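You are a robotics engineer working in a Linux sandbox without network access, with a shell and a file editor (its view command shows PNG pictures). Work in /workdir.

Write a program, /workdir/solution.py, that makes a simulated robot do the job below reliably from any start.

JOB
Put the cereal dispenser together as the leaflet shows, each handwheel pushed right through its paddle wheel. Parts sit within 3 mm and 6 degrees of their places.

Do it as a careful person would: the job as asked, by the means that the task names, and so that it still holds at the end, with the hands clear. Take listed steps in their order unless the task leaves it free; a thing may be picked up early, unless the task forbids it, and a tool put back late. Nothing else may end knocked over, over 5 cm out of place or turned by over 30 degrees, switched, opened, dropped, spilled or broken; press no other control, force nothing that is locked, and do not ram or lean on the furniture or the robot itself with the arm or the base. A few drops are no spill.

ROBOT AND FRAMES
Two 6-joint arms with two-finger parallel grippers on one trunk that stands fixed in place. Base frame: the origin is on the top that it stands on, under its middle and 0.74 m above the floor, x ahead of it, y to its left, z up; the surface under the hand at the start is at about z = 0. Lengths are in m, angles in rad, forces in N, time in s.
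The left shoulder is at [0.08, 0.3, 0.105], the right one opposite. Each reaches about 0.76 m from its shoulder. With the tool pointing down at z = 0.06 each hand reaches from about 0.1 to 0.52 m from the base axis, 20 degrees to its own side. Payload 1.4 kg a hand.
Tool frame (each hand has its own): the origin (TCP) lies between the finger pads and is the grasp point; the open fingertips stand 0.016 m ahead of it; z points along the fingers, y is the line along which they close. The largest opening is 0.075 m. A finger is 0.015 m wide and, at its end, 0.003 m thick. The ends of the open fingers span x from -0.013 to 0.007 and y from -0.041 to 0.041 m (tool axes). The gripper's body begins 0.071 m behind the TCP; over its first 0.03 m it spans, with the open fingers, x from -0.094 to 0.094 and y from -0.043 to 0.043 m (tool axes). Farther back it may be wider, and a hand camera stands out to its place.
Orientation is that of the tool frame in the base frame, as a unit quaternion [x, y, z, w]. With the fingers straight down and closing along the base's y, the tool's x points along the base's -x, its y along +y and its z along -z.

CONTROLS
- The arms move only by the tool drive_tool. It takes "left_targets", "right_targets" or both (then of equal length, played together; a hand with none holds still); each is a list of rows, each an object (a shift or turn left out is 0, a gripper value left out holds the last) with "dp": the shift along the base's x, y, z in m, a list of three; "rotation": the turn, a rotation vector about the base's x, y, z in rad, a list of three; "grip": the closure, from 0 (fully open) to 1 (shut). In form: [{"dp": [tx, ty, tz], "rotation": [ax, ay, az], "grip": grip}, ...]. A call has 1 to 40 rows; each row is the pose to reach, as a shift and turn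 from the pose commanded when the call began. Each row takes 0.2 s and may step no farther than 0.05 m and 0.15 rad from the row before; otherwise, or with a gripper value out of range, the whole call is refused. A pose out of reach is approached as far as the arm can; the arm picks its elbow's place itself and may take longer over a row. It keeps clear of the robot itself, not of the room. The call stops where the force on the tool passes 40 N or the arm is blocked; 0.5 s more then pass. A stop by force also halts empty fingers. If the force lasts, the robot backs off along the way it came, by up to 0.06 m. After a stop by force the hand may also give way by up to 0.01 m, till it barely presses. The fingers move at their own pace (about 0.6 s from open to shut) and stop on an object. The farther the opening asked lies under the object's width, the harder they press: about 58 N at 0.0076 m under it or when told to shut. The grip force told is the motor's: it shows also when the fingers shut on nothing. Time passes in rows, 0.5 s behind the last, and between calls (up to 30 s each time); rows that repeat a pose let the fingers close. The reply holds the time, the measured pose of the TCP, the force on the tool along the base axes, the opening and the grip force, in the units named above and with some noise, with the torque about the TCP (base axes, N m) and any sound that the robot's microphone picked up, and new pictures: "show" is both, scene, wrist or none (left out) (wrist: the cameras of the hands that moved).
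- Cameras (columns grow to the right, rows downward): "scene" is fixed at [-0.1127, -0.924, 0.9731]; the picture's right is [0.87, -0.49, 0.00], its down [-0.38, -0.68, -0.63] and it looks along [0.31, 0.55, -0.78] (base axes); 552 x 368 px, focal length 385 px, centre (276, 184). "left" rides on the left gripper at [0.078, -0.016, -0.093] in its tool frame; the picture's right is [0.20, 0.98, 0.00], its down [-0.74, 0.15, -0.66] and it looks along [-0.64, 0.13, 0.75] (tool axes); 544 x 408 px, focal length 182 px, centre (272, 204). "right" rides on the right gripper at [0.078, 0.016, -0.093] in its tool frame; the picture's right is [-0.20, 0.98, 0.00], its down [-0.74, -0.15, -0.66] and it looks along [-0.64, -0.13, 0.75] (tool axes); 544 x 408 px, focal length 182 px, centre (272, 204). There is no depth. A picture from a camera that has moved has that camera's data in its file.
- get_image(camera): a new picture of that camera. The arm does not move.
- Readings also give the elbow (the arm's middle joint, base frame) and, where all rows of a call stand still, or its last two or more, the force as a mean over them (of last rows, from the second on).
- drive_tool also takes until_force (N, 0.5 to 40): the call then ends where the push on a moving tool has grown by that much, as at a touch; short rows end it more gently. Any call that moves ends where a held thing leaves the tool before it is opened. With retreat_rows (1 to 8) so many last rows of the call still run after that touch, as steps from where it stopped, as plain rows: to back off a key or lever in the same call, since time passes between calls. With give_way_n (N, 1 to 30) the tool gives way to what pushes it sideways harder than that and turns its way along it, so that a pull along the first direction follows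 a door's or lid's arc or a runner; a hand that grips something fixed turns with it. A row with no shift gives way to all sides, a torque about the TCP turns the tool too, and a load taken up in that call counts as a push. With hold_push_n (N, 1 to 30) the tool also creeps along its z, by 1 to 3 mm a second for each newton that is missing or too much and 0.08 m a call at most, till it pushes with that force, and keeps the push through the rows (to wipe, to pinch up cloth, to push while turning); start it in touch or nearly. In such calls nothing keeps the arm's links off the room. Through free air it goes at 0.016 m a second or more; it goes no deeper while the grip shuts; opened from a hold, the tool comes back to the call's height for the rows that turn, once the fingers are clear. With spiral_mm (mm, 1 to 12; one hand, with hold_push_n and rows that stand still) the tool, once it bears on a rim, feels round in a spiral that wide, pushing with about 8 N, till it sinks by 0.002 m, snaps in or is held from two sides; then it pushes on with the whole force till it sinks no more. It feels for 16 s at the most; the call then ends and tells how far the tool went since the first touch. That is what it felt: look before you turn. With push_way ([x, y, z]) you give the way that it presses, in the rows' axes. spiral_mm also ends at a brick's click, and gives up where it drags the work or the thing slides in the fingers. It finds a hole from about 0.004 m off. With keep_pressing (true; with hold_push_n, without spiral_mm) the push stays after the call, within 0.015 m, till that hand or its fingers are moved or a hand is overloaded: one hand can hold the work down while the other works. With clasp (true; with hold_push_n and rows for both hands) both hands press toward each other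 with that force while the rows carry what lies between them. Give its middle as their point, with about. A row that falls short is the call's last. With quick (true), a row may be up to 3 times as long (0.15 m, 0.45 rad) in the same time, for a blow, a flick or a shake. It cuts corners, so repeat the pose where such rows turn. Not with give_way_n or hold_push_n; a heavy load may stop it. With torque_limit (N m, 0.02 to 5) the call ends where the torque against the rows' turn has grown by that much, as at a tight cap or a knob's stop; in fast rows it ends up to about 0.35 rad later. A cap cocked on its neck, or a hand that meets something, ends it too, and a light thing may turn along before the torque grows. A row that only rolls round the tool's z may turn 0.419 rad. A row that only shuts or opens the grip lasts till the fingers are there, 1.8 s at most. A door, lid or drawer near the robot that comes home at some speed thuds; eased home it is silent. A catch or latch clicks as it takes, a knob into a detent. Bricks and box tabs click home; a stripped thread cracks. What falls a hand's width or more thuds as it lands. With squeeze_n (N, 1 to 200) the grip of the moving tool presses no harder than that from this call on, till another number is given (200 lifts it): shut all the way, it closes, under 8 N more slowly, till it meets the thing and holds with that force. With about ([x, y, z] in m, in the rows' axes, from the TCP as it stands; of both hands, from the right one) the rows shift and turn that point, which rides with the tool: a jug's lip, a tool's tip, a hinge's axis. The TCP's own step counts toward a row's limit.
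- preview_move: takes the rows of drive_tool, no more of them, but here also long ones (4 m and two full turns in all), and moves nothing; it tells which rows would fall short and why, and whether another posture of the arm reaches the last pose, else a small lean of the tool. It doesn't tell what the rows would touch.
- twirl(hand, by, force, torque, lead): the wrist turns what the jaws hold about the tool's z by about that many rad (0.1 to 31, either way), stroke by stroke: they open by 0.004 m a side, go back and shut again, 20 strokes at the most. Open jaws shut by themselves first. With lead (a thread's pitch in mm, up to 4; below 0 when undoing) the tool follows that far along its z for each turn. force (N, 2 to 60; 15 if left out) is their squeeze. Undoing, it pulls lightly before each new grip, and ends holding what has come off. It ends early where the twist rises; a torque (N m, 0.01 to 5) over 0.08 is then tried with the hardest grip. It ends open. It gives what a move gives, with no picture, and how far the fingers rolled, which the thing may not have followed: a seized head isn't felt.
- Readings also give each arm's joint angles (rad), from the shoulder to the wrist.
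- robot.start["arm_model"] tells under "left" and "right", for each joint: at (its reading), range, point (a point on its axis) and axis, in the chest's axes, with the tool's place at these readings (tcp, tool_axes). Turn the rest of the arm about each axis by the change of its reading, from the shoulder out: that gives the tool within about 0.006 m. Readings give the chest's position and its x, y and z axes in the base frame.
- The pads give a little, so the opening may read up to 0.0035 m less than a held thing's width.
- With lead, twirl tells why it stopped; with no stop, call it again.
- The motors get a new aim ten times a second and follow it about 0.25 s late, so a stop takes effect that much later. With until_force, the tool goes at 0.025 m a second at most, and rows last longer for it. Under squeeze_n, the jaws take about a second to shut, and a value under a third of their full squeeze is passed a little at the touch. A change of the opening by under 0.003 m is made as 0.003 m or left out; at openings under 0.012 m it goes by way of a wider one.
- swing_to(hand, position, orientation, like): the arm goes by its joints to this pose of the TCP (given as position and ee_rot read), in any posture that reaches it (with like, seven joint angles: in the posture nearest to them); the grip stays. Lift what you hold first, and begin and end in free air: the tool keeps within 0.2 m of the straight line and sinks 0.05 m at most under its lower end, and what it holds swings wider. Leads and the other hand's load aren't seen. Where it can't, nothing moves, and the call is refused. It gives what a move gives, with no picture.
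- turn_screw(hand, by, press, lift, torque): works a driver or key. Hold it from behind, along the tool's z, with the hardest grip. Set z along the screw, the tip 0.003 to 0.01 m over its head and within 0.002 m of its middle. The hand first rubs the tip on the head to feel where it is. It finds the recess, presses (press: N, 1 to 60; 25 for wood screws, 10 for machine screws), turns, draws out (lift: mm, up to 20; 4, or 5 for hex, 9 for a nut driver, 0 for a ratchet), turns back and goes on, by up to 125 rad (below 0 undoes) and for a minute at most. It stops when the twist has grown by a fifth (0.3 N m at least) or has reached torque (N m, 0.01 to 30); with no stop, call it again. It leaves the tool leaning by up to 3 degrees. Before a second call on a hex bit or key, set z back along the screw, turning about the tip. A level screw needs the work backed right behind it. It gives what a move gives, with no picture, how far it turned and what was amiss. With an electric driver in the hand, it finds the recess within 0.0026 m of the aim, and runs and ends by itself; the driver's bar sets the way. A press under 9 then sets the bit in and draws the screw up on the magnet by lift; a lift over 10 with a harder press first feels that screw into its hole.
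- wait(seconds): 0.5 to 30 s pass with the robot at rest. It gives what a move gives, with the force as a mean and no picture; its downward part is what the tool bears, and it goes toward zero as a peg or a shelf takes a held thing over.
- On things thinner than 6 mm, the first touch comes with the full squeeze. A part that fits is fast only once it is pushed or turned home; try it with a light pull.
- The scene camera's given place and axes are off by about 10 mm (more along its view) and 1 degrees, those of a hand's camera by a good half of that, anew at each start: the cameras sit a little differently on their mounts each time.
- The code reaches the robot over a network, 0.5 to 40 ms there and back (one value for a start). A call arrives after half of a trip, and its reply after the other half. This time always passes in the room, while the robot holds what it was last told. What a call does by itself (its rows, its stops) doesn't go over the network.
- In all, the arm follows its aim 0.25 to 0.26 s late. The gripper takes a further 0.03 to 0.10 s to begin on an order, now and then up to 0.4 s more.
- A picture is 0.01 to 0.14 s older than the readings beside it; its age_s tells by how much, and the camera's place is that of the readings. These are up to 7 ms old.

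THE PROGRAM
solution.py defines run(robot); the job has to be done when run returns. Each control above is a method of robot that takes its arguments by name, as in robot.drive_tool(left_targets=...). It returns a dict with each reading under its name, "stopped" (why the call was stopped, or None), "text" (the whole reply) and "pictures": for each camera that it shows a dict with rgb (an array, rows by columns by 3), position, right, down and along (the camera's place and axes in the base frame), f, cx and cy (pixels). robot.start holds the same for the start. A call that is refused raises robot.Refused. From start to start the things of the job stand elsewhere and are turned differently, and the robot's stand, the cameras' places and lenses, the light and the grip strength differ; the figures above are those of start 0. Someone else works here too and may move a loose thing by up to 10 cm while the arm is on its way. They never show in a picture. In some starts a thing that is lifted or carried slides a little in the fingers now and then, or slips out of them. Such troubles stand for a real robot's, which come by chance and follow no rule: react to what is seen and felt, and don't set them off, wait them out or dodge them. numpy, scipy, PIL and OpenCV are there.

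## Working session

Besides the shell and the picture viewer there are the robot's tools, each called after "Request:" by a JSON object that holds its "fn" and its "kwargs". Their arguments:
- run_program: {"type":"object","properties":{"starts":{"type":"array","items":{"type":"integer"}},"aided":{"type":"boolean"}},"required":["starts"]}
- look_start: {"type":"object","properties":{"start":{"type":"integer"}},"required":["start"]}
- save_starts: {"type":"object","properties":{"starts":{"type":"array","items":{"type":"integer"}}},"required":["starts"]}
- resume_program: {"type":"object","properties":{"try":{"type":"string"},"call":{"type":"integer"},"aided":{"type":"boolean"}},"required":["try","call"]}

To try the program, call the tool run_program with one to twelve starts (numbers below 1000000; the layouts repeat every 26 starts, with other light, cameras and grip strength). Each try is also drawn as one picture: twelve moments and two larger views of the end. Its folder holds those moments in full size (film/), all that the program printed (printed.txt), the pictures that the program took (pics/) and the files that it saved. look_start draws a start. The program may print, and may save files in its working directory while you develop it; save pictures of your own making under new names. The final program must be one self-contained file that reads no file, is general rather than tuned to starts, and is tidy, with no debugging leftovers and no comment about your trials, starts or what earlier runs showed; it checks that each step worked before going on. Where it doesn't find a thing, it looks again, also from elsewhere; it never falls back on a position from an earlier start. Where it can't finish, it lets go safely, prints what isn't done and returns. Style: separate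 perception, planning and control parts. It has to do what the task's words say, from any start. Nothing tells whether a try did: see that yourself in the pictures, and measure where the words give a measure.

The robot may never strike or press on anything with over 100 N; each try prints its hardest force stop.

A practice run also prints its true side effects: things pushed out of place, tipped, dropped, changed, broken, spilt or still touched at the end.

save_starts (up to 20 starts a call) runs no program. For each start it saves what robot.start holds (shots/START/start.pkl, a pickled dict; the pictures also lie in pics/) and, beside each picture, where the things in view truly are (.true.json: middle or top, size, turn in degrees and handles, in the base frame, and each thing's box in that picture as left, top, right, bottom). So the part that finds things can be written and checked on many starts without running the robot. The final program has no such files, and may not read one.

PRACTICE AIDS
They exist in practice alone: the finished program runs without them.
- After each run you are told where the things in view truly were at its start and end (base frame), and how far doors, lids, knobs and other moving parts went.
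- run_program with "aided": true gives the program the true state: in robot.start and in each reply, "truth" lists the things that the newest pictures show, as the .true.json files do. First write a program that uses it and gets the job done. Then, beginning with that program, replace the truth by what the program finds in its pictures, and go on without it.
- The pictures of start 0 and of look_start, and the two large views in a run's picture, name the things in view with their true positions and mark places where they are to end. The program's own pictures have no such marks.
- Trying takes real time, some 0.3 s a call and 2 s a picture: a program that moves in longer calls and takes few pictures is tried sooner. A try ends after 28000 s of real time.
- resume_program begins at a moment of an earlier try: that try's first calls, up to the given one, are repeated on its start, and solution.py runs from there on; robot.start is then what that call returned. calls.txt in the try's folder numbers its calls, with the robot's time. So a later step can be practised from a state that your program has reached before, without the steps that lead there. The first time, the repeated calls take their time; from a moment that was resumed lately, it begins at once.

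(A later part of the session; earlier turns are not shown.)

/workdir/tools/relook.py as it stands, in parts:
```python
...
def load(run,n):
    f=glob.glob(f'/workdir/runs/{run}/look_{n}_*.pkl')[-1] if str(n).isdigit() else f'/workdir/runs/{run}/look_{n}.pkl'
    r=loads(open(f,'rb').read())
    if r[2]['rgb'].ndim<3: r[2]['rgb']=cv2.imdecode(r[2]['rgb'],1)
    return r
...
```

```bash
cd /workdir; sed -n '400,862p' runs/100_start443/log.txt | grep -v "glide err" | awk 'length<240' | cut -c1-200 | head -210
```

```text
341   727   grip 0 -> 2.7
343   730  look left  ho 0.51/378
345   733  look scene 
346   733  look left  st 0.66/53 ho 0.49/378
348   736  look left  st 0.66/15 ho 0.53/378
350   744    misfit@10 1.7 -2.1 [-1.3 -1.  -2.3 -0.1  0.6  0.1]
351   747    misfit@10 0.7 -2.1 [-0.4 -0.6 -2.3 -0.1  0.4  0. ]
352   747  look left  ho 0.52/378
352   747    misfit@10 2.6 -3.3 [-0.1 -2.5 -3.6 -0.3  0.7 -0.3]
353   751    misfit@10 0.3 -1.7 [-0.1  0.2 -1.8 -0.1  0.3  0. ]
354   751  look left  ho 0.54/378
354   751    misfit@10 1.1 -1.9 [-0.4  0.9 -2.   0.1  0.4  0.1]
355   754    misfit@2 1.5 1.5 [ 1.5 -0.1  1.4  0.   0.1  0. ]
356   758   circle 11 F [-1.8, 1.9, -4.6]
356   758    misfit@2 1.3 2.5 [ 0.8  0.7  2.3 -0.2 -0.5  0.4]
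357   764   circle 17 F [-2.3, 3.4, -5.5]
357   764    misfit@2 1.6 4.4 [ 1.3 -0.7  4.3  0.1 -0.6 -0.1]
358   771   circle 22 F [0.6, -2.3, 1.5]
359   771  look left  ho 0.52/375
359   771    misfit@2 3.9 2.4 [ 3.6 -0.7  2.4  0.   0.1 -0.5]
360   774    misfit@0 1.4 4.2 [ 1.4 -0.1  3.9  0.2 -1.1 -0.1]
361   778   circle 11 F [-3.7, 3.3, -6.1]
361   778    misfit@0 0.4 1.0 [-0.2 -0.1  0.9  0.1 -0.6  0.3]
362   778  look left  ho 0.57/353
362   778    misfit@0 1.0 1.1 [-0.6  0.5  0.9  0.2 -0.6  0.3]
362   778    misfit@0 1.0 1.1 [-0.6  0.5  0.9  0.2 -0.6  0.3]
363   782    misfit@0 1.7 2.2 [-0.7 -1.5  2.   0.3 -0.5  0. ]
365   783   grip 15 -> 14.6
367   786  look left  ho 0.58/432
367   786    misfit@0 1.2 -0.1 [ 0.9 -0.1 -0.2 -0.2 -0.2 -0.5]
367   786   verify ho True 0.19
367   786    misfit@0 1.2 -0.1 [ 0.9 -0.1 -0.2 -0.2 -0.2 -0.5]
369   789  look left  ho 0.52/332
369   789    misfit@0 1.7 0.0 [ 1.3 -0.4 -0.1 -0.2 -0.2 -0.6]
369   789   DONE hopper [ 1.3 -0.4 -0.1 -0.2 -0.2 -0.6] T [-58.5   0.1 231. ] yaw 0 tilt 0 z [0.166, 0.296] bel [1. 0. 0.] st [0.274, -0.128]
369   789 CHECKPOINT 
369   789 MOVE hopper right 1.9 seat [-18.  28.  75.  66.  41. -78.] [ 21. -30.  99.  60.  98.   7.] plan 0s
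372   799  look right  ho 0.52/330
374   804  look right  ho 0.64/422
376   812   grip 0 -> 2.7
378   815  look right  ho 0.56/263
380   820  look scene 
381   820  look right  ho 0.54/261
383   823  look right  !st 0.00/0 ho 0.52/262
385   828    misfit@10 1.7 -2.5 [ 1.3 -1.  -2.7 -0.7 -0.3 -0.1]
386   831    misfit@10 2.7 -2.2 [ 1.1 -2.4 -2.5 -0.8 -0.2 -0.1]
387   834    misfit@10 2.5 -2.7 [ 1.6 -1.9 -2.8 -0.5 -0.3 -0.1]
388   836    misfit@11 0.9 -0.8 [-0.1 -0.9 -0.9 -0.3  0.1 -0. ]
389   836  look right  ho 0.56/261
389   836    misfit@11 1.7 -0.8 [-0.9 -1.2 -0.9 -0.2  0.1  0.3]
390   839    misfit@11 0.2 -1.1 [ 0.2  0.1 -1.1 -0.1 -0.   0. ]
391   839  look right  ho 0.55/262
391   839    misfit@11 0.5 -0.9 [ 0.   0.5 -0.9 -0.2 -0.   0.1]
392   842    misfit@2 6.1 5.7 [-2.1  5.6  5.3  1.3  0.3  0.1]
393   845   circle 11 F [0.7, -1.0, 0.6]
393   845    misfit@2 7.8 6.0 [-3.3  6.5  5.6  1.4  0.4  0.8]
394   850   circle 17 F [-0.2, -2.7, -2.2]
394   850    misfit@2 6.9 5.3 [-0.9  6.8  4.8  1.5  0.2  0.2]
395   855   circle 22 F [0.3, 2.6, 2.0]
396   855  look right  ho 0.53/262
396   855    misfit@2 8.0 5.5 [-2.6  7.3  5.1  0.9  0.7 -0.5]
396   855    misfit@0 8.0 7.5 [-2.6  7.3  7.1  0.9  0.7 -0.5]
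398   860    misfit@10 0.5 -0.2 [ 0.2  0.4 -0.2  0.  -0.   0.1]
399   860  look right  ho 0.55/262
399   860    misfit@10 0.6 0.5 [-0.2  0.3  0.5  0.1 -0.   0.2]
400   863    misfit@2 2.1 6.8 [-0.8  1.7  6.4  1.5  0.4  0.2]
401   866   circle 11 F [0.0, -1.4, -5.8]
401   866    misfit@2 1.9 1.8 [-0.2  1.7  1.7  0.5  0.1  0.3]
402   871   circle 17 F [-2.1, -0.4, -7.0]
402   871    misfit@2 1.0 1.7 [-0.1  0.9  1.5  0.5  0.2  0.2]
403   876   circle 22 F [0.3, 0.8, -0.5]
404   876  look right  ho 0.56/258
404   876    misfit@2 1.5 -0.2 [ 0.9  0.2 -0.3 -0.1 -0.3 -0.8]
405   879    misfit@0 1.7 1.0 [ 0.6  1.3  0.8  0.7  0.1 -0.4]
406   879  look right  ho 0.55/259
406   879    misfit@0 1.4 1.1 [ 0.3  1.1  1.   0.6  0.1 -0.3]
406   879    misfit@0 1.4 1.1 [ 0.3  1.1  1.   0.6  0.1 -0.3]
407   882    misfit@0 1.2 1.2 [-0.8  0.7  1.   0.5 -0.3 -0.2]
409   883   grip 15 -> 14.6
411   886  look right  ho 0.60/412
411   886    misfit@0 1.2 -0.1 [-0.7 -0.4 -0.1  0.  -0.  -0.6]
411   886   verify ho True 0.16
411   886    misfit@0 1.2 -0.1 [-0.7 -0.4 -0.1  0.  -0.  -0.6]
413   890  look right  ho 0.51/242
413   890    misfit@0 0.8 -0.1 [-0.4 -0.2 -0.2  0.  -0.1 -0.6]
413   890   DONE hopper [-0.4 -0.2 -0.2  0.  -0.1 -0.6] T [ 60.4  -1.4 231. ] yaw -90 tilt 0 z [0.166, 0.296] bel [-0.  0.  0.] st [0.274, -0.128]
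413   890 CHECKPOINT 
413   890 MOVE orange lid right 3.2 seat [ 67.  36.  87.  19. 126.  38.] [ 57. -11.  78.  67. 114.  22.] plan 1s
415   898  look right  orli 0.55/300
417   901  look right  orli 0.72/177
419   907  look right  orli 0.39/403
421   913  look right  orli 0.46/303
425   928   grip 0 -> 22.7
427   931  look right  orli 0.47/285
429   937  look scene 
430   937  look right  orli 0.46/286
432   939  look right  !st 0.00/0 orli 0.46/286 !ho 0.23/270
434   944    misfit@10 1.2 -2.1 [ 1.1  0.  -2.4 -0.3 -0.4  0. ]
435   947    misfit@11 0.5 -1.3 [-0.2  0.2 -1.5 -0.1 -0.3  0.2]
436   947  look right  orli 0.39/248
436   947    misfit@11 1.9 -3.3 [ 0.8 -0.7 -3.9 -0.1 -1.2  0.7]
437   950    misfit@11 0.6 -0.8 [ 0.4 -0.2 -0.9 -0.1 -0.2 -0.1]
438   950  look right  orli 0.43/286
438   950    misfit@11 0.5 -1.2 [-0.4  0.2 -1.4  0.1 -0.3  0.1]
439   953    misfit@3 2.7 0.2 [ 1.3 -2.   0.1 -0.1 -0.  -0.3]
440   953  look right  orli 0.36/226
440   953    misfit@3 2.8 2.2 [ 1.2 -2.2  2.  -0.2  0.2 -0.2]
441   956    misfit@0 0.5 -2.1 [ 0.  -0.  -2.3 -0.2  0.1 -0.4]
442   956  look right  orli 0.36/218
442   956    misfit@0 1.1 -3.0 [ 0.5  0.3 -3.1 -0.3  0.  -0.5]
442   956    misfit@0 1.1 -3.0 [ 0.5  0.3 -3.1 -0.3  0.  -0.5]
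443   958    misfit@0 1.2 -0.3 [-0.8 -0.4 -0.5 -0.2  0.2 -0.3]
445   960   grip 35 -> 34.7
447   963  look right  !orli 0.05/264
447   963    misfit@0 0.0 0.0 [0. 0. 0. 0. 0. 0.]
447   963   verify orli False 0.00
449   965  look right  orli 0.45/179
449   965    misfit@0 3.8 -16.9 [ -2.3  -2.5 -18.5  -0.1   3.7  -0.2]
452   976  look left  orli 0.53/173
452   976    misfit@0 3.6 -16.9 [ -2.1  -2.1 -18.5  -0.2   3.6  -0.4]
452   976 TROUBLE the orange lid does not sit right T [-58.5   0.1 287. ] yaw -2 tilt 3 z [0.268, 0.306] bel [-1. -1. -0.] st [0.274, -0.128]
453   976  look scene 
453   976 CHECKPOINT 
453   976 MOVE orange lid right 1.3 seat [ 49. -18.  90.  55.  96.   9.] [ 51. -14.  81.  62.  98.   7.] plan 0s
456   987  look right  orli 0.57/121 !ho 0.21/351
458   990  look right  orli 0.48/214
460   995   grip 0 -> 22.5
462   997  look right  orli 0.39/189
464   999  look right  !st 0.00/0 orli 0.49/254
466  1005    misfit@10 1.0 -0.7 [-0.2 -1.  -1.  -0.2 -0.3 -0. ]
467  1005  look right  orli 0.41/231
467  1005    misfit@10 1.5 -2.8 [-0.8 -0.1 -3.3  0.1 -1.   0.6]
468  1008    misfit@11 0.8 0.8 [-0.7  0.   0.7  0.2 -0.   0.1]
469  1008  look right  orli 0.46/255
469  1008    misfit@11 1.3 0.8 [-0.9 -0.   0.7  0.3  0.   0.4]
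470  1011    misfit@3 1.9 -0.7 [ 1.5  0.7 -0.8 -0.2  0.  -0.2]
471  1011  look right  orli 0.39/200
471  1011    misfit@3 2.4 0.6 [ 1.7  0.9  0.5 -0.2  0.1 -0.4]
472  1014    misfit@0 0.7 -3.6 [ 0.3 -0.1 -3.7 -0.2 -0.  -0.3]
473  1014  look right  orli 0.41/163
473  1014    misfit@0 0.8 -4.0 [ 0.3 -0.  -4.2 -0.3 -0.1 -0.4]
473  1014    misfit@0 0.8 -4.0 [ 0.3 -0.  -4.2 -0.3 -0.1 -0.4]
474  1016    misfit@0 1.6 -1.6 [ 1.2 -0.4 -1.7 -0.1  0.1 -0.4]
476  1018   grip 35 -> 35.6
478  1020  look right  orli 0.49/240
478  1020    misfit@0 2.2 -17.5 [ -0.5  -1.2 -19.5   0.8   3.9  -0.7]
478  1020   verify orli True 6.49
478  1020    misfit@0 2.2 -17.5 [ -0.5  -1.2 -19.5   0.8   3.9  -0.7]
480  1024  look right  !orha 0.26/49 orli 0.49/166
480  1024    misfit@0 2.5 -17.3 [ -0.2  -1.6 -19.3   0.8   3.9  -0.8]
480  1024 TROUBLE the orange lid does not sit right T [-57.8  -2.  287. ] yaw -1 tilt 3 z [0.268, 0.306] bel [ 0. -0. -1.] st [0.274, -0.128]
481  1024  look scene  !orha 0.00/0
481  1024 CHECKPOINT 
481  1024 MOVE orange lid right 1.3 seat [ 50. -20.  92.  54.  96.   8.] [ 51. -14.  81.  62.  98.   7.] plan 0s
483  1026  look right  !orha 0.24/51 orli 0.51/169 !ho 0.20/364
485  1031  look right  !orha 0.00/0 orli 0.45/197
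488  1038   grip 0 -> 22.4
490  1040  look right  !orha 0.00/0 orli 0.35/196
492  1043  look right  !st 0.00/0 !orha 0.00/0 orli 0.44/255 !ho 0.26/312
494  1048    misfit@10 0.7 -1.2 [ 0.6 -0.2 -1.5 -0.4 -0.2  0. ]
495  1048  look right  !orha 0.00/0 orli 0.38/221
495  1048    misfit@10 1.4 -3.4 [ 1.2  0.6 -3.9 -0.2 -1.1 -0. ]
496  1051    misfit@11 1.3 -0.6 [ 1.   0.8 -0.8  0.  -0.4 -0. ]
497  1054    misfit@11 1.1 -0.1 [ 0.9  0.2 -0.1 -0.1 -0.  -0.2]
498  1054  look right  !orha 0.00/0 orli 0.45/255
498  1054    misfit@11 0.2 1.6 [ 0.1  0.1  1.4  0.1  0.5 -0.1]
499  1057    misfit@3 3.8 1.0 [-1.4 -3.1  0.8 -0.2  0.1  0.4]
500  1057  look right  !orha 0.00/0 orli 0.36/201
500  1057    misfit@3 3.2 2.0 [-1.1 -2.6  1.8 -0.4  0.2  0.4]
501  1060    misfit@0 3.0 -2.0 [-1.4 -2.3 -2.2 -0.4  0.2  0.3]
502  1060  look right  !orha 0.00/0 orli 0.40/218
502  1060    misfit@0 3.5 -2.4 [-1.  -3.2 -2.7 -0.5 -0.2 -0.1]
502  1060    misfit@0 3.5 -2.4 [-1.  -3.2 -2.7 -0.5 -0.2 -0.1]
503  1062    misfit@0 1.5 -0.4 [-1.2 -0.8 -0.6 -0.   0.3 -0.1]
505  1064   grip 35 -> 35.4
507  1066  look right  !orha 0.00/0 orli 0.42/218
507  1066    misfit@0 3.2 -18.6 [ -1.3  -2.  -20.1   0.5   3.1  -0.6]
507  1066   verify orli True 6.73
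507  1066    misfit@0 3.2 -18.6 [ -1.3  -2.  -20.1   0.5   3.1  -0.6]
509  1070  look right  !orha 0.26/44 orli 0.37/124
509  1070    misfit@0 3.7 -18.5 [ -0.8  -2.6 -19.9   0.4   2.9  -0.8]
509  1070 TROUBLE the orange lid does not sit right T [-59.   -2.8 287. ] yaw 0 tilt 3 z [0.268, 0.306] bel [-0. -1. -1.] st [0.274, -0.128]
510  1070  look scene  !orha 0.00/0
510  1070 CHECKPOINT 
510  1070 MOVE orange lid right 1.3 seat [ 50. -19.  91.  55.  97.   8.] [ 51. -14.  81.  62.  98.   7.] plan 0s
512  1072  look right  !orha 0.14/61 orli 0.42/181 !ho 0.22/304
514  1076  look right  !orha 0.00/0 orli 0.48/246
517  1084   grip 0 -> 22.5
519  1086  look right  !orha 0.00/0 orli 0.51/180 !ho 0.25/294
521  1089  look right  !st 0.00/0 orli 0.47/262 !ho 0.25/327
523  1094    misfit@10 1.6 0.5 [ 1.  -0.9  0.4 -0.1 -0.  -0.2]
524  1097    misfit@11 0.2 1.2 [-0.   0.1  1.1  0.2  0.1 -0. ]
525  1097  look right  !orha 0.00/0 orli 0.35/207
525  1097    misfit@11 1.6 -4.4 [ 1.3 -0.  -5.  -0.8 -0.6 -0.4]
526  1100    misfit@11 1.4 -0.5 [ 0.7  0.8 -0.5 -0.   0.1 -0.2]
527  1103    misfit@11 0.3 0.5 [-0.2 -0.1  0.4  0.1  0.1  0.1]
528  1103  look right  !orha 0.00/0 orli 0.48/262
528  1103    misfit@11 0.4 0.5 [-0.2 -0.   0.4  0.1  0.1  0.2]
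529  1106    misfit@3 4.3 0.4 [ 2.9 -2.9  0.3  0.1 -0.   0.2]
530  1106  look right  !orha 0.00/0 orli 0.39/228
530  1106    misfit@3 4.4 5.3 [ 2.2 -3.2  4.7  1.3  0.1  0.4]
530  1106    misfit@0 4.4 8.3 [ 2.2 -3.2  7.7  1.3  0.1  0.4]
532  1110    misfit@10 1.5 0.3 [ 1.4 -0.6  0.1  0.4 -0.2 -0. ]
533  1113    misfit@11 1.0 0.5 [ 0.6 -0.6  0.4 -0.  -0.2  0.1]
534  1113  look right  !orha 0.00/0 orli 0.47/262
534  1113    misfit@11 1.8 1.2 [-0.9 -0.8  1.2  0.1 -0.1  0.5]
535  1116    misfit@11 1.8 -0.8 [-1.6 -0.1 -0.9 -0.2  0.1  0.2]
536  1118    misfit@11 0.4 -0.3 [-0.1 -0.4 -0.4 -0.2  0.1  0. ]
537  1118  look right  !orha 0.00/0 orli 0.48/262
537  1118    misfit@11 0.8 -0.0 [-0.4 -0.5 -0.1 -0.2  0.1  0.1]
```

```bash
cd /workdir; export OMP_NUM_THREADS=1 OPENBLAS_NUM_THREADS=1; grep -n "TROUBLE\|MOVE\|DONE\|STOP\|stopp" runs/100_start443/log.txt | tail -32 | cut -c1-220; cat tools/relook.py | head -60; ls runs/100_start443 | grep -v "cp_\|look" | head
```

```text
77: 93   208 MOVE bridge left 3.9 seat [ -7. -26. 150.  26.  78. -21.] [ 59.  28.  70.  53.  79. -19.] plan 1s
125:128   295   DONE bridge [0.4 0.2 0.2 0.2 0.  0. ] T [  1.   -0.1 116. ] yaw 0 tilt 0 z [0.11, 0.122] bel [-1.  0.  0.] st [0.274, -0.128]
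127:128   295 MOVE chute left 0.9 seat [ 69.  -9. 129.  32.  75. -27.] [ 55.  15.  79.  57.  78. -22.] plan 1s
164:158   351   DONE chute [ 0.1  0.5  0.  -0.2  0.   0.2] T [-58.7  -0.8 139. ] yaw 0 tilt 0 z [0.106, 0.172] bel [-0.  2. -0.] st [0.274, -0.128]
166:158   351 MOVE chute right 0.6 seat [-45. -29. 139.  59.  72. -59.] [ 28. -10. 103.  67.  96.  17.] plan 0s
197:185   401   DONE chute [ 0.1 -0.3  0.3 -0.1  0.1 -0.1] T [ 61.4  -1.6 139. ] yaw 0 tilt 0 z [0.106, 0.172] bel [-0.  0.  0.] st [0.274, -0.128]
199:185   401 MOVE paddle wheel right 6.3 [0.22 0.08] [  75.   32.   97.   43.  129. -100.] [ 87.  30. 100.  46. 129. -93.] plan 1s
212:201   435   DONE paddle wheel  T [-204.6  -32.9   19. ] yaw -10 tilt 90 z [0.0, 0.038] bel [-1.  0.  0.] st [0.274, -0.128]
214:201   435 MOVE paddle wheel right 2.1 seat [ 73.  26.  90.  53. 118.  71.] [ 54.  -3.  95.  64. 110.  40.] plan 0s
255:232   497   DONE paddle wheel [ 0.2  0.2  0.1  0.   1.8 -0.1] T [-58.7  -0.8 157. ] yaw 0 tilt 90 z [0.138, 0.177] bel [ 0. -0.  1.] st [0.274, -0.128]
257:232   497 MOVE paddle wheel right 1.6 seat [-74. -21. 140.  48.  62. -68.] [ 31. -18. 108.  61. 100.  18.] plan 0s
293:260   548   DONE paddle wheel [-0.3  0.6  0.1  0.  -4.3  0.1] T [ 61.4  -1.6 157. ] yaw 0 tilt 90 z [0.137, 0.178] bel [-0.  0.  1.] st [0.274, -0.128]
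295:260   548 MOVE orange handwheel left 1.6 seat [ 59. -30. 149.  44. 115.  57.] [ 65. -17. 153. -34. 106.  86.] plan 0s
344:297   625   DONE orange handwheel [ 0.4 -0.4 -0.1  0.1  1.3  0.2] T [-58. -10. 157.] yaw -1 tilt 91 z [0.132, 0.181] bel [-0. -1.  0.] st [0.274, -0.128]
346:297   625 MOVE green handwheel right 1.7 seat [-69.   2. 124.  41.  61. -68.] [ 36. -28. 117.  62. 102.  23.] plan 0s
393:333   700   DONE green handwheel [-0.1 -0.2 -0.1  0.   0.1 -0.3] T [ 62.2  -9.8 157. ] yaw -1 tilt 91 z [0.136, 0.178] bel [-1. -2.  0.] st [0.274, -0.128]
395:333   700 MOVE hopper left 1.6 seat [ 29.   4. 109.  31.  50. -44.] [ 59.   0.  77.  53.  74. -14.] plan 0s
442:369   789   DONE hopper [ 1.3 -0.4 -0.1 -0.2 -0.2 -0.6] T [-58.5   0.1 231. ] yaw 0 tilt 0 z [0.166, 0.296] bel [1. 0. 0.] st [0.274, -0.128]
444:369   789 MOVE hopper right 1.9 seat [-18.  28.  75.  66.  41. -78.] [ 21. -30.  99.  60.  98.   7.] plan 0s
507:413   890   DONE hopper [-0.4 -0.2 -0.2  0.  -0.1 -0.6] T [ 60.4  -1.4 231. ] yaw -90 tilt 0 z [0.166, 0.296] bel [-0.  0.  0.] st [0.274, -0.128]
509:413   890 MOVE orange lid right 3.2 seat [ 67.  36.  87.  19. 126.  38.] [ 57. -11.  78.  67. 114.  22.] plan 1s
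555:452   976 TROUBLE the orange lid does not sit right T [-58.5   0.1 287. ] yaw -2 tilt 3 z [0.268, 0.306] bel [-1. -1. -0.] st [0.274, -0.128]
558:453   976 MOVE orange lid right 1.3 seat [ 49. -18.  90.  55.  96.   9.] [ 51. -14.  81.  62.  98.   7.] plan 0s
593:480  1024 TROUBLE the orange lid does not sit right T [-57.8  -2.  287. ] yaw -1 tilt 3 z [0.268, 0.306] bel [ 0. -0. -1.] st [0.274, -0.128]
596:481  1024 MOVE orange lid right 1.3 seat [ 50. -20.  92.  54.  96.   8.] [ 51. -14.  81.  62.  98.   7.] plan 0s
634:509  1070 TROUBLE the orange lid does not sit right T [-59.   -2.8 287. ] yaw 0 tilt 3 z [0.268, 0.306] bel [-0. -1. -1.] st [0.274, -0.128]
637:510  1070 MOVE orange lid right 1.3 seat [ 50. -19.  91.  55.  97.   8.] [ 51. -14.  81.  62.  98.   7.] plan 0s
695:548  1134   DONE orange lid [  3.2  -4.4 -19.9   0.3   3.9  -1.4] T [-57.8  -2.  287. ] yaw 0 tilt 3 z [0.268, 0.306] bel [ 1. -1. -1.] st [0.274, -0.128]
697:548  1134 MOVE green lid right 2.8 seat [-32.   7. 131.  -2.  62. -26.] [ 29. -25.  88.  66.  93.   3.] plan 0s
770:596  1236   DONE green lid [ 0.4 -0.5  0.7  0.5  0.3 -0.5] T [ 59.7   0.7 305. ] yaw -2 tilt 0 z [0.289, 0.321] bel [2. 0. 0.] st [0.274, -0.128]
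782:606  1273 TROUBLE the hopper does not sit right T [ 59.7   0.7 305. ] yaw -2 tilt 0 z [0.289, 0.321] bel [ 2.  1. -1.] st [0.274, -0.128]
844:702  1504 STOPPING the hands find no way to put the hopper in
"""relook.py run n[,n..] [scale] [box] : redo looks offline and draw them"""
exec(open('/workdir/tools/dev.py').read())
def load(run,n):
    f=glob.glob(f'/workdir/runs/{run}/look_{n}_*.pkl')[-1] if str(n).isdigit() else f'/workdir/runs/{run}/look_{n}.pkl'
    r=loads(open(f,'rb').read())
    if r[2]['rgb'].ndim<3: r[2]['rgb']=cv2.imdecode(r[2]['rgb'],1)
    return r
def redo(run,n):
    W,cam,pic,watched,T=load(run,n); tried={}; fol=Sight.follow
    def fol2(s,part,w):
        f=fol(s,part,w); tried[part]=f; return f
    Sight.follow=fol2; s=Eyes(None,W).study(cam,pic,watched); Sight.follow=fol
    tried.update(s.fits); return W,s,tried,watched,T
if __name__=='__main__':
    run=min(glob.glob('/workdir/runs/%s*'%sys.argv[1]),key=len).split('/')[-1]; ims=[]
    sc=float(sys.argv[3]) if len(sys.argv)>3 else 1
    box=None if len(sys.argv)<5 else 'fit' if sys.argv[4]=='fit' else [int(v) for v in sys.argv[4].split(',')]
    for n in sys.argv[2].split(','):
        W,s,tried,watched,T=redo(run,n)
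        print(n,' '.join('%s%s %.2f/%d'%('' if p in s.fits else '!',short(p),f.support,f.size) for p,f in tried.items() if f.size))
        fs=[f for p,f in tried.items() if box!='fit' or p is watched[0]]
        ims.append(draw(s.view,fs if not os.environ.get('RAW') or box=='fit' else [],sc,box,text=n))
    sheet(ims,int(os.environ.get('COLS',min(len(ims),3 if sc!=1 else 2))))
calls.txt
film
film.png
log.txt
moves.pkl
pics
printed.txt
solution.py
```

```bash
cd /workdir; export OMP_NUM_THREADS=1 OPENBLAS_NUM_THREADS=1; RAW=1 COLS=3 python3 tools/relook.py 100_start443 380,411,413,429,432,449,452,453,456 1
```

```text
380 br 0.39/59 tr 0.45/16 grli 0.68/68 ch 0.44/34 !ch 0.54/8 !grha 0.62/13 !orha 0.60/7 pawh 0.34/25 st 0.45/106
411 grli 0.74/40 ho 0.63/227 ho 0.60/412
413 br 0.52/145 tr 0.57/48 grli 0.78/43 ch 0.54/72 grha 0.55/39 orha 0.53/31 st 0.41/404 ho 0.58/216 ho 0.51/242
429 br 0.40/39 !tr 0.43/10 orli 0.54/19 grli 0.68/68 !ch 0.58/12 !grha 0.65/13 st 0.47/92
432 !ho 0.23/270 ho 0.39/375 orli 0.46/286
449 ho 0.53/174 !ho 0.17/182 orli 0.45/179
452 br 0.45/131 !tr 0.28/35 ch 0.56/32 orha 0.34/40 !ch 0.48/10 st 0.42/200 !ho 0.16/291 ho 0.42/178 orli 0.53/173
453 !tr 0.18/7 orli 0.59/23 grli 0.68/68 st 0.44/39
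456 ho 0.48/420 !ho 0.21/351 orli 0.57/121
```

View /workdir/view/a.png

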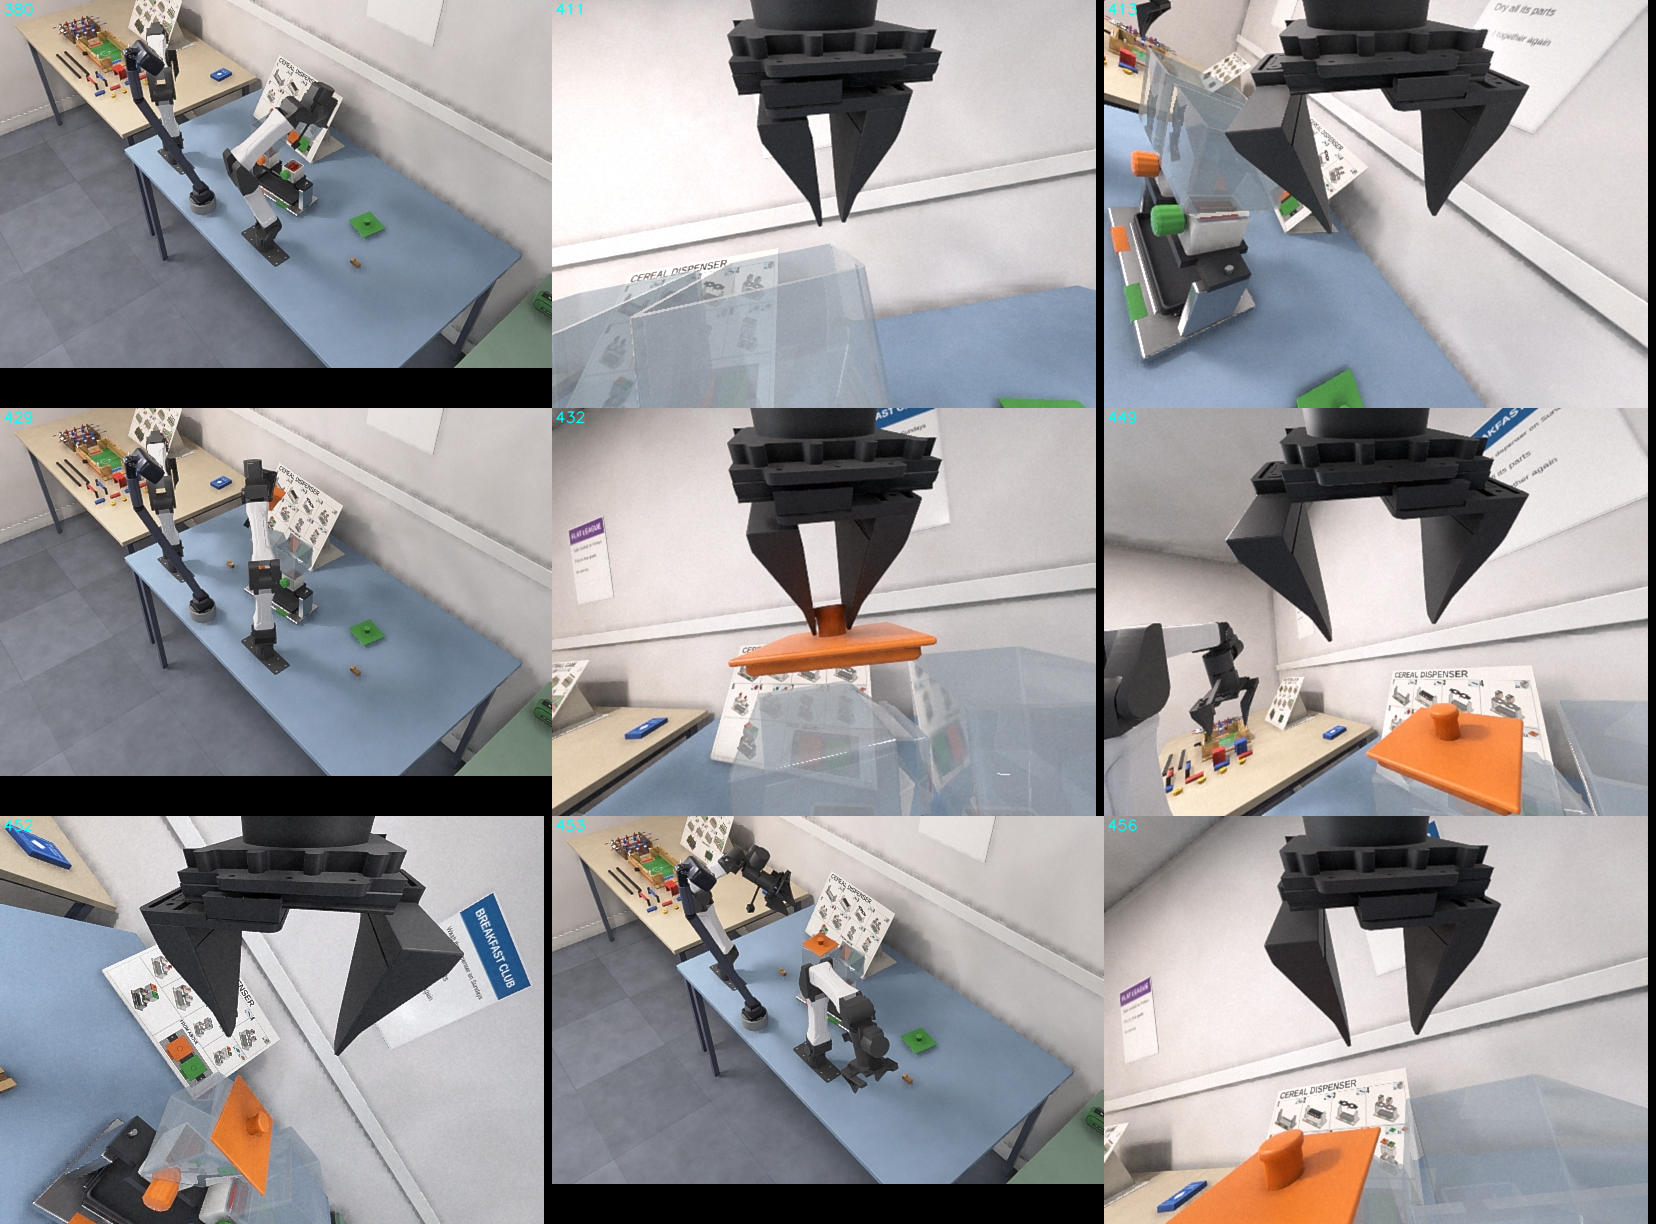

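```bash
cd /workdir; export OMP_NUM_THREADS=1 OPENBLAS_NUM_THREADS=1; sed -n '410,436p' runs/100_start443/calls.txt | cut -c1-200; cat > /tmp/t.py <<'E'
exec(open('/workdir/tools/relook.py').read().split("if __name__")[0])
for n in (411,413,415,417,419,421,427,429,430,432):
    W,cam,pic,watched,T=load('100_start443',n)
    print(n,cam,[(t.get('name'),np.round(t.get('middle') or t.get('top'),3).tolist(),t.get('size')) for t in T if 'hopper' in t.get('name','') or 'orange lid' in t.get('name','')] if isinstance(T,list) else {k:v for k,v in T.items() if 'hopper' in k})
E
python3 /tmp/t.py | cut -c1-400; RAW=1 COLS=3 python3 tools/relook.py 100_start443 415,417,419,421,427,430 1
```

```text
410 885.9 s drive_tool
411 885.9 s get_image
412 889.9 s drive_tool
413 889.9 s get_image
414 897.6 s drive_tool
415 897.6 s get_image
416 901.3 s drive_tool
417 901.3 s get_image
418 907.4 s drive_tool
419 907.4 s get_image
420 912.9 s drive_tool
421 912.9 s get_image
422 918.0 s drive_tool
423 924.2 s drive_tool
424 927.3 s drive_tool
425 928.2 s drive_tool
426 930.7 s drive_tool
427 930.8 s get_image
428 936.6 s drive_tool
429 936.6 s get_image
430 936.8 s get_image
431 938.9 s drive_tool
432 938.9 s get_image
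433 942.0 s drive_tool
434 944.5 s drive_tool
435 947.0 s drive_tool
436 947.0 s get_image
415 orli 0.55/300
417 orli 0.72/177
419 orli 0.39/403
421 st 0.48/51 orli 0.46/303
427 st 0.61/40 orli 0.47/285
430 orli 0.46/286Traceback (most recent call last):
  File "/tmp/t.py", line 4, in <module>
    print(n,cam,[(t.get('name'),np.round(t.get('middle') or t.get('top'),3).tolist(),t.get('size')) for t in T if 'hopper' in t.get('name','') or 'orange lid' in t.get('name','')] if isinstance(T,list) else {k:v for k,v in T.items() if 'hopper' in k})
                                ~~~~~~~~^^^^^^^^^^^^^^^^^^^^^^^^^^^^^^^^^^^
    return _wrapfunc(a, 'round', decimals=decimals, out=out)
    return _wrapit(obj, method, *args, **kwds)
    result = getattr(arr, method)(*args, **kwds)
TypeError: unsupported operand type(s) for *: 'NoneType' and 'float'
```

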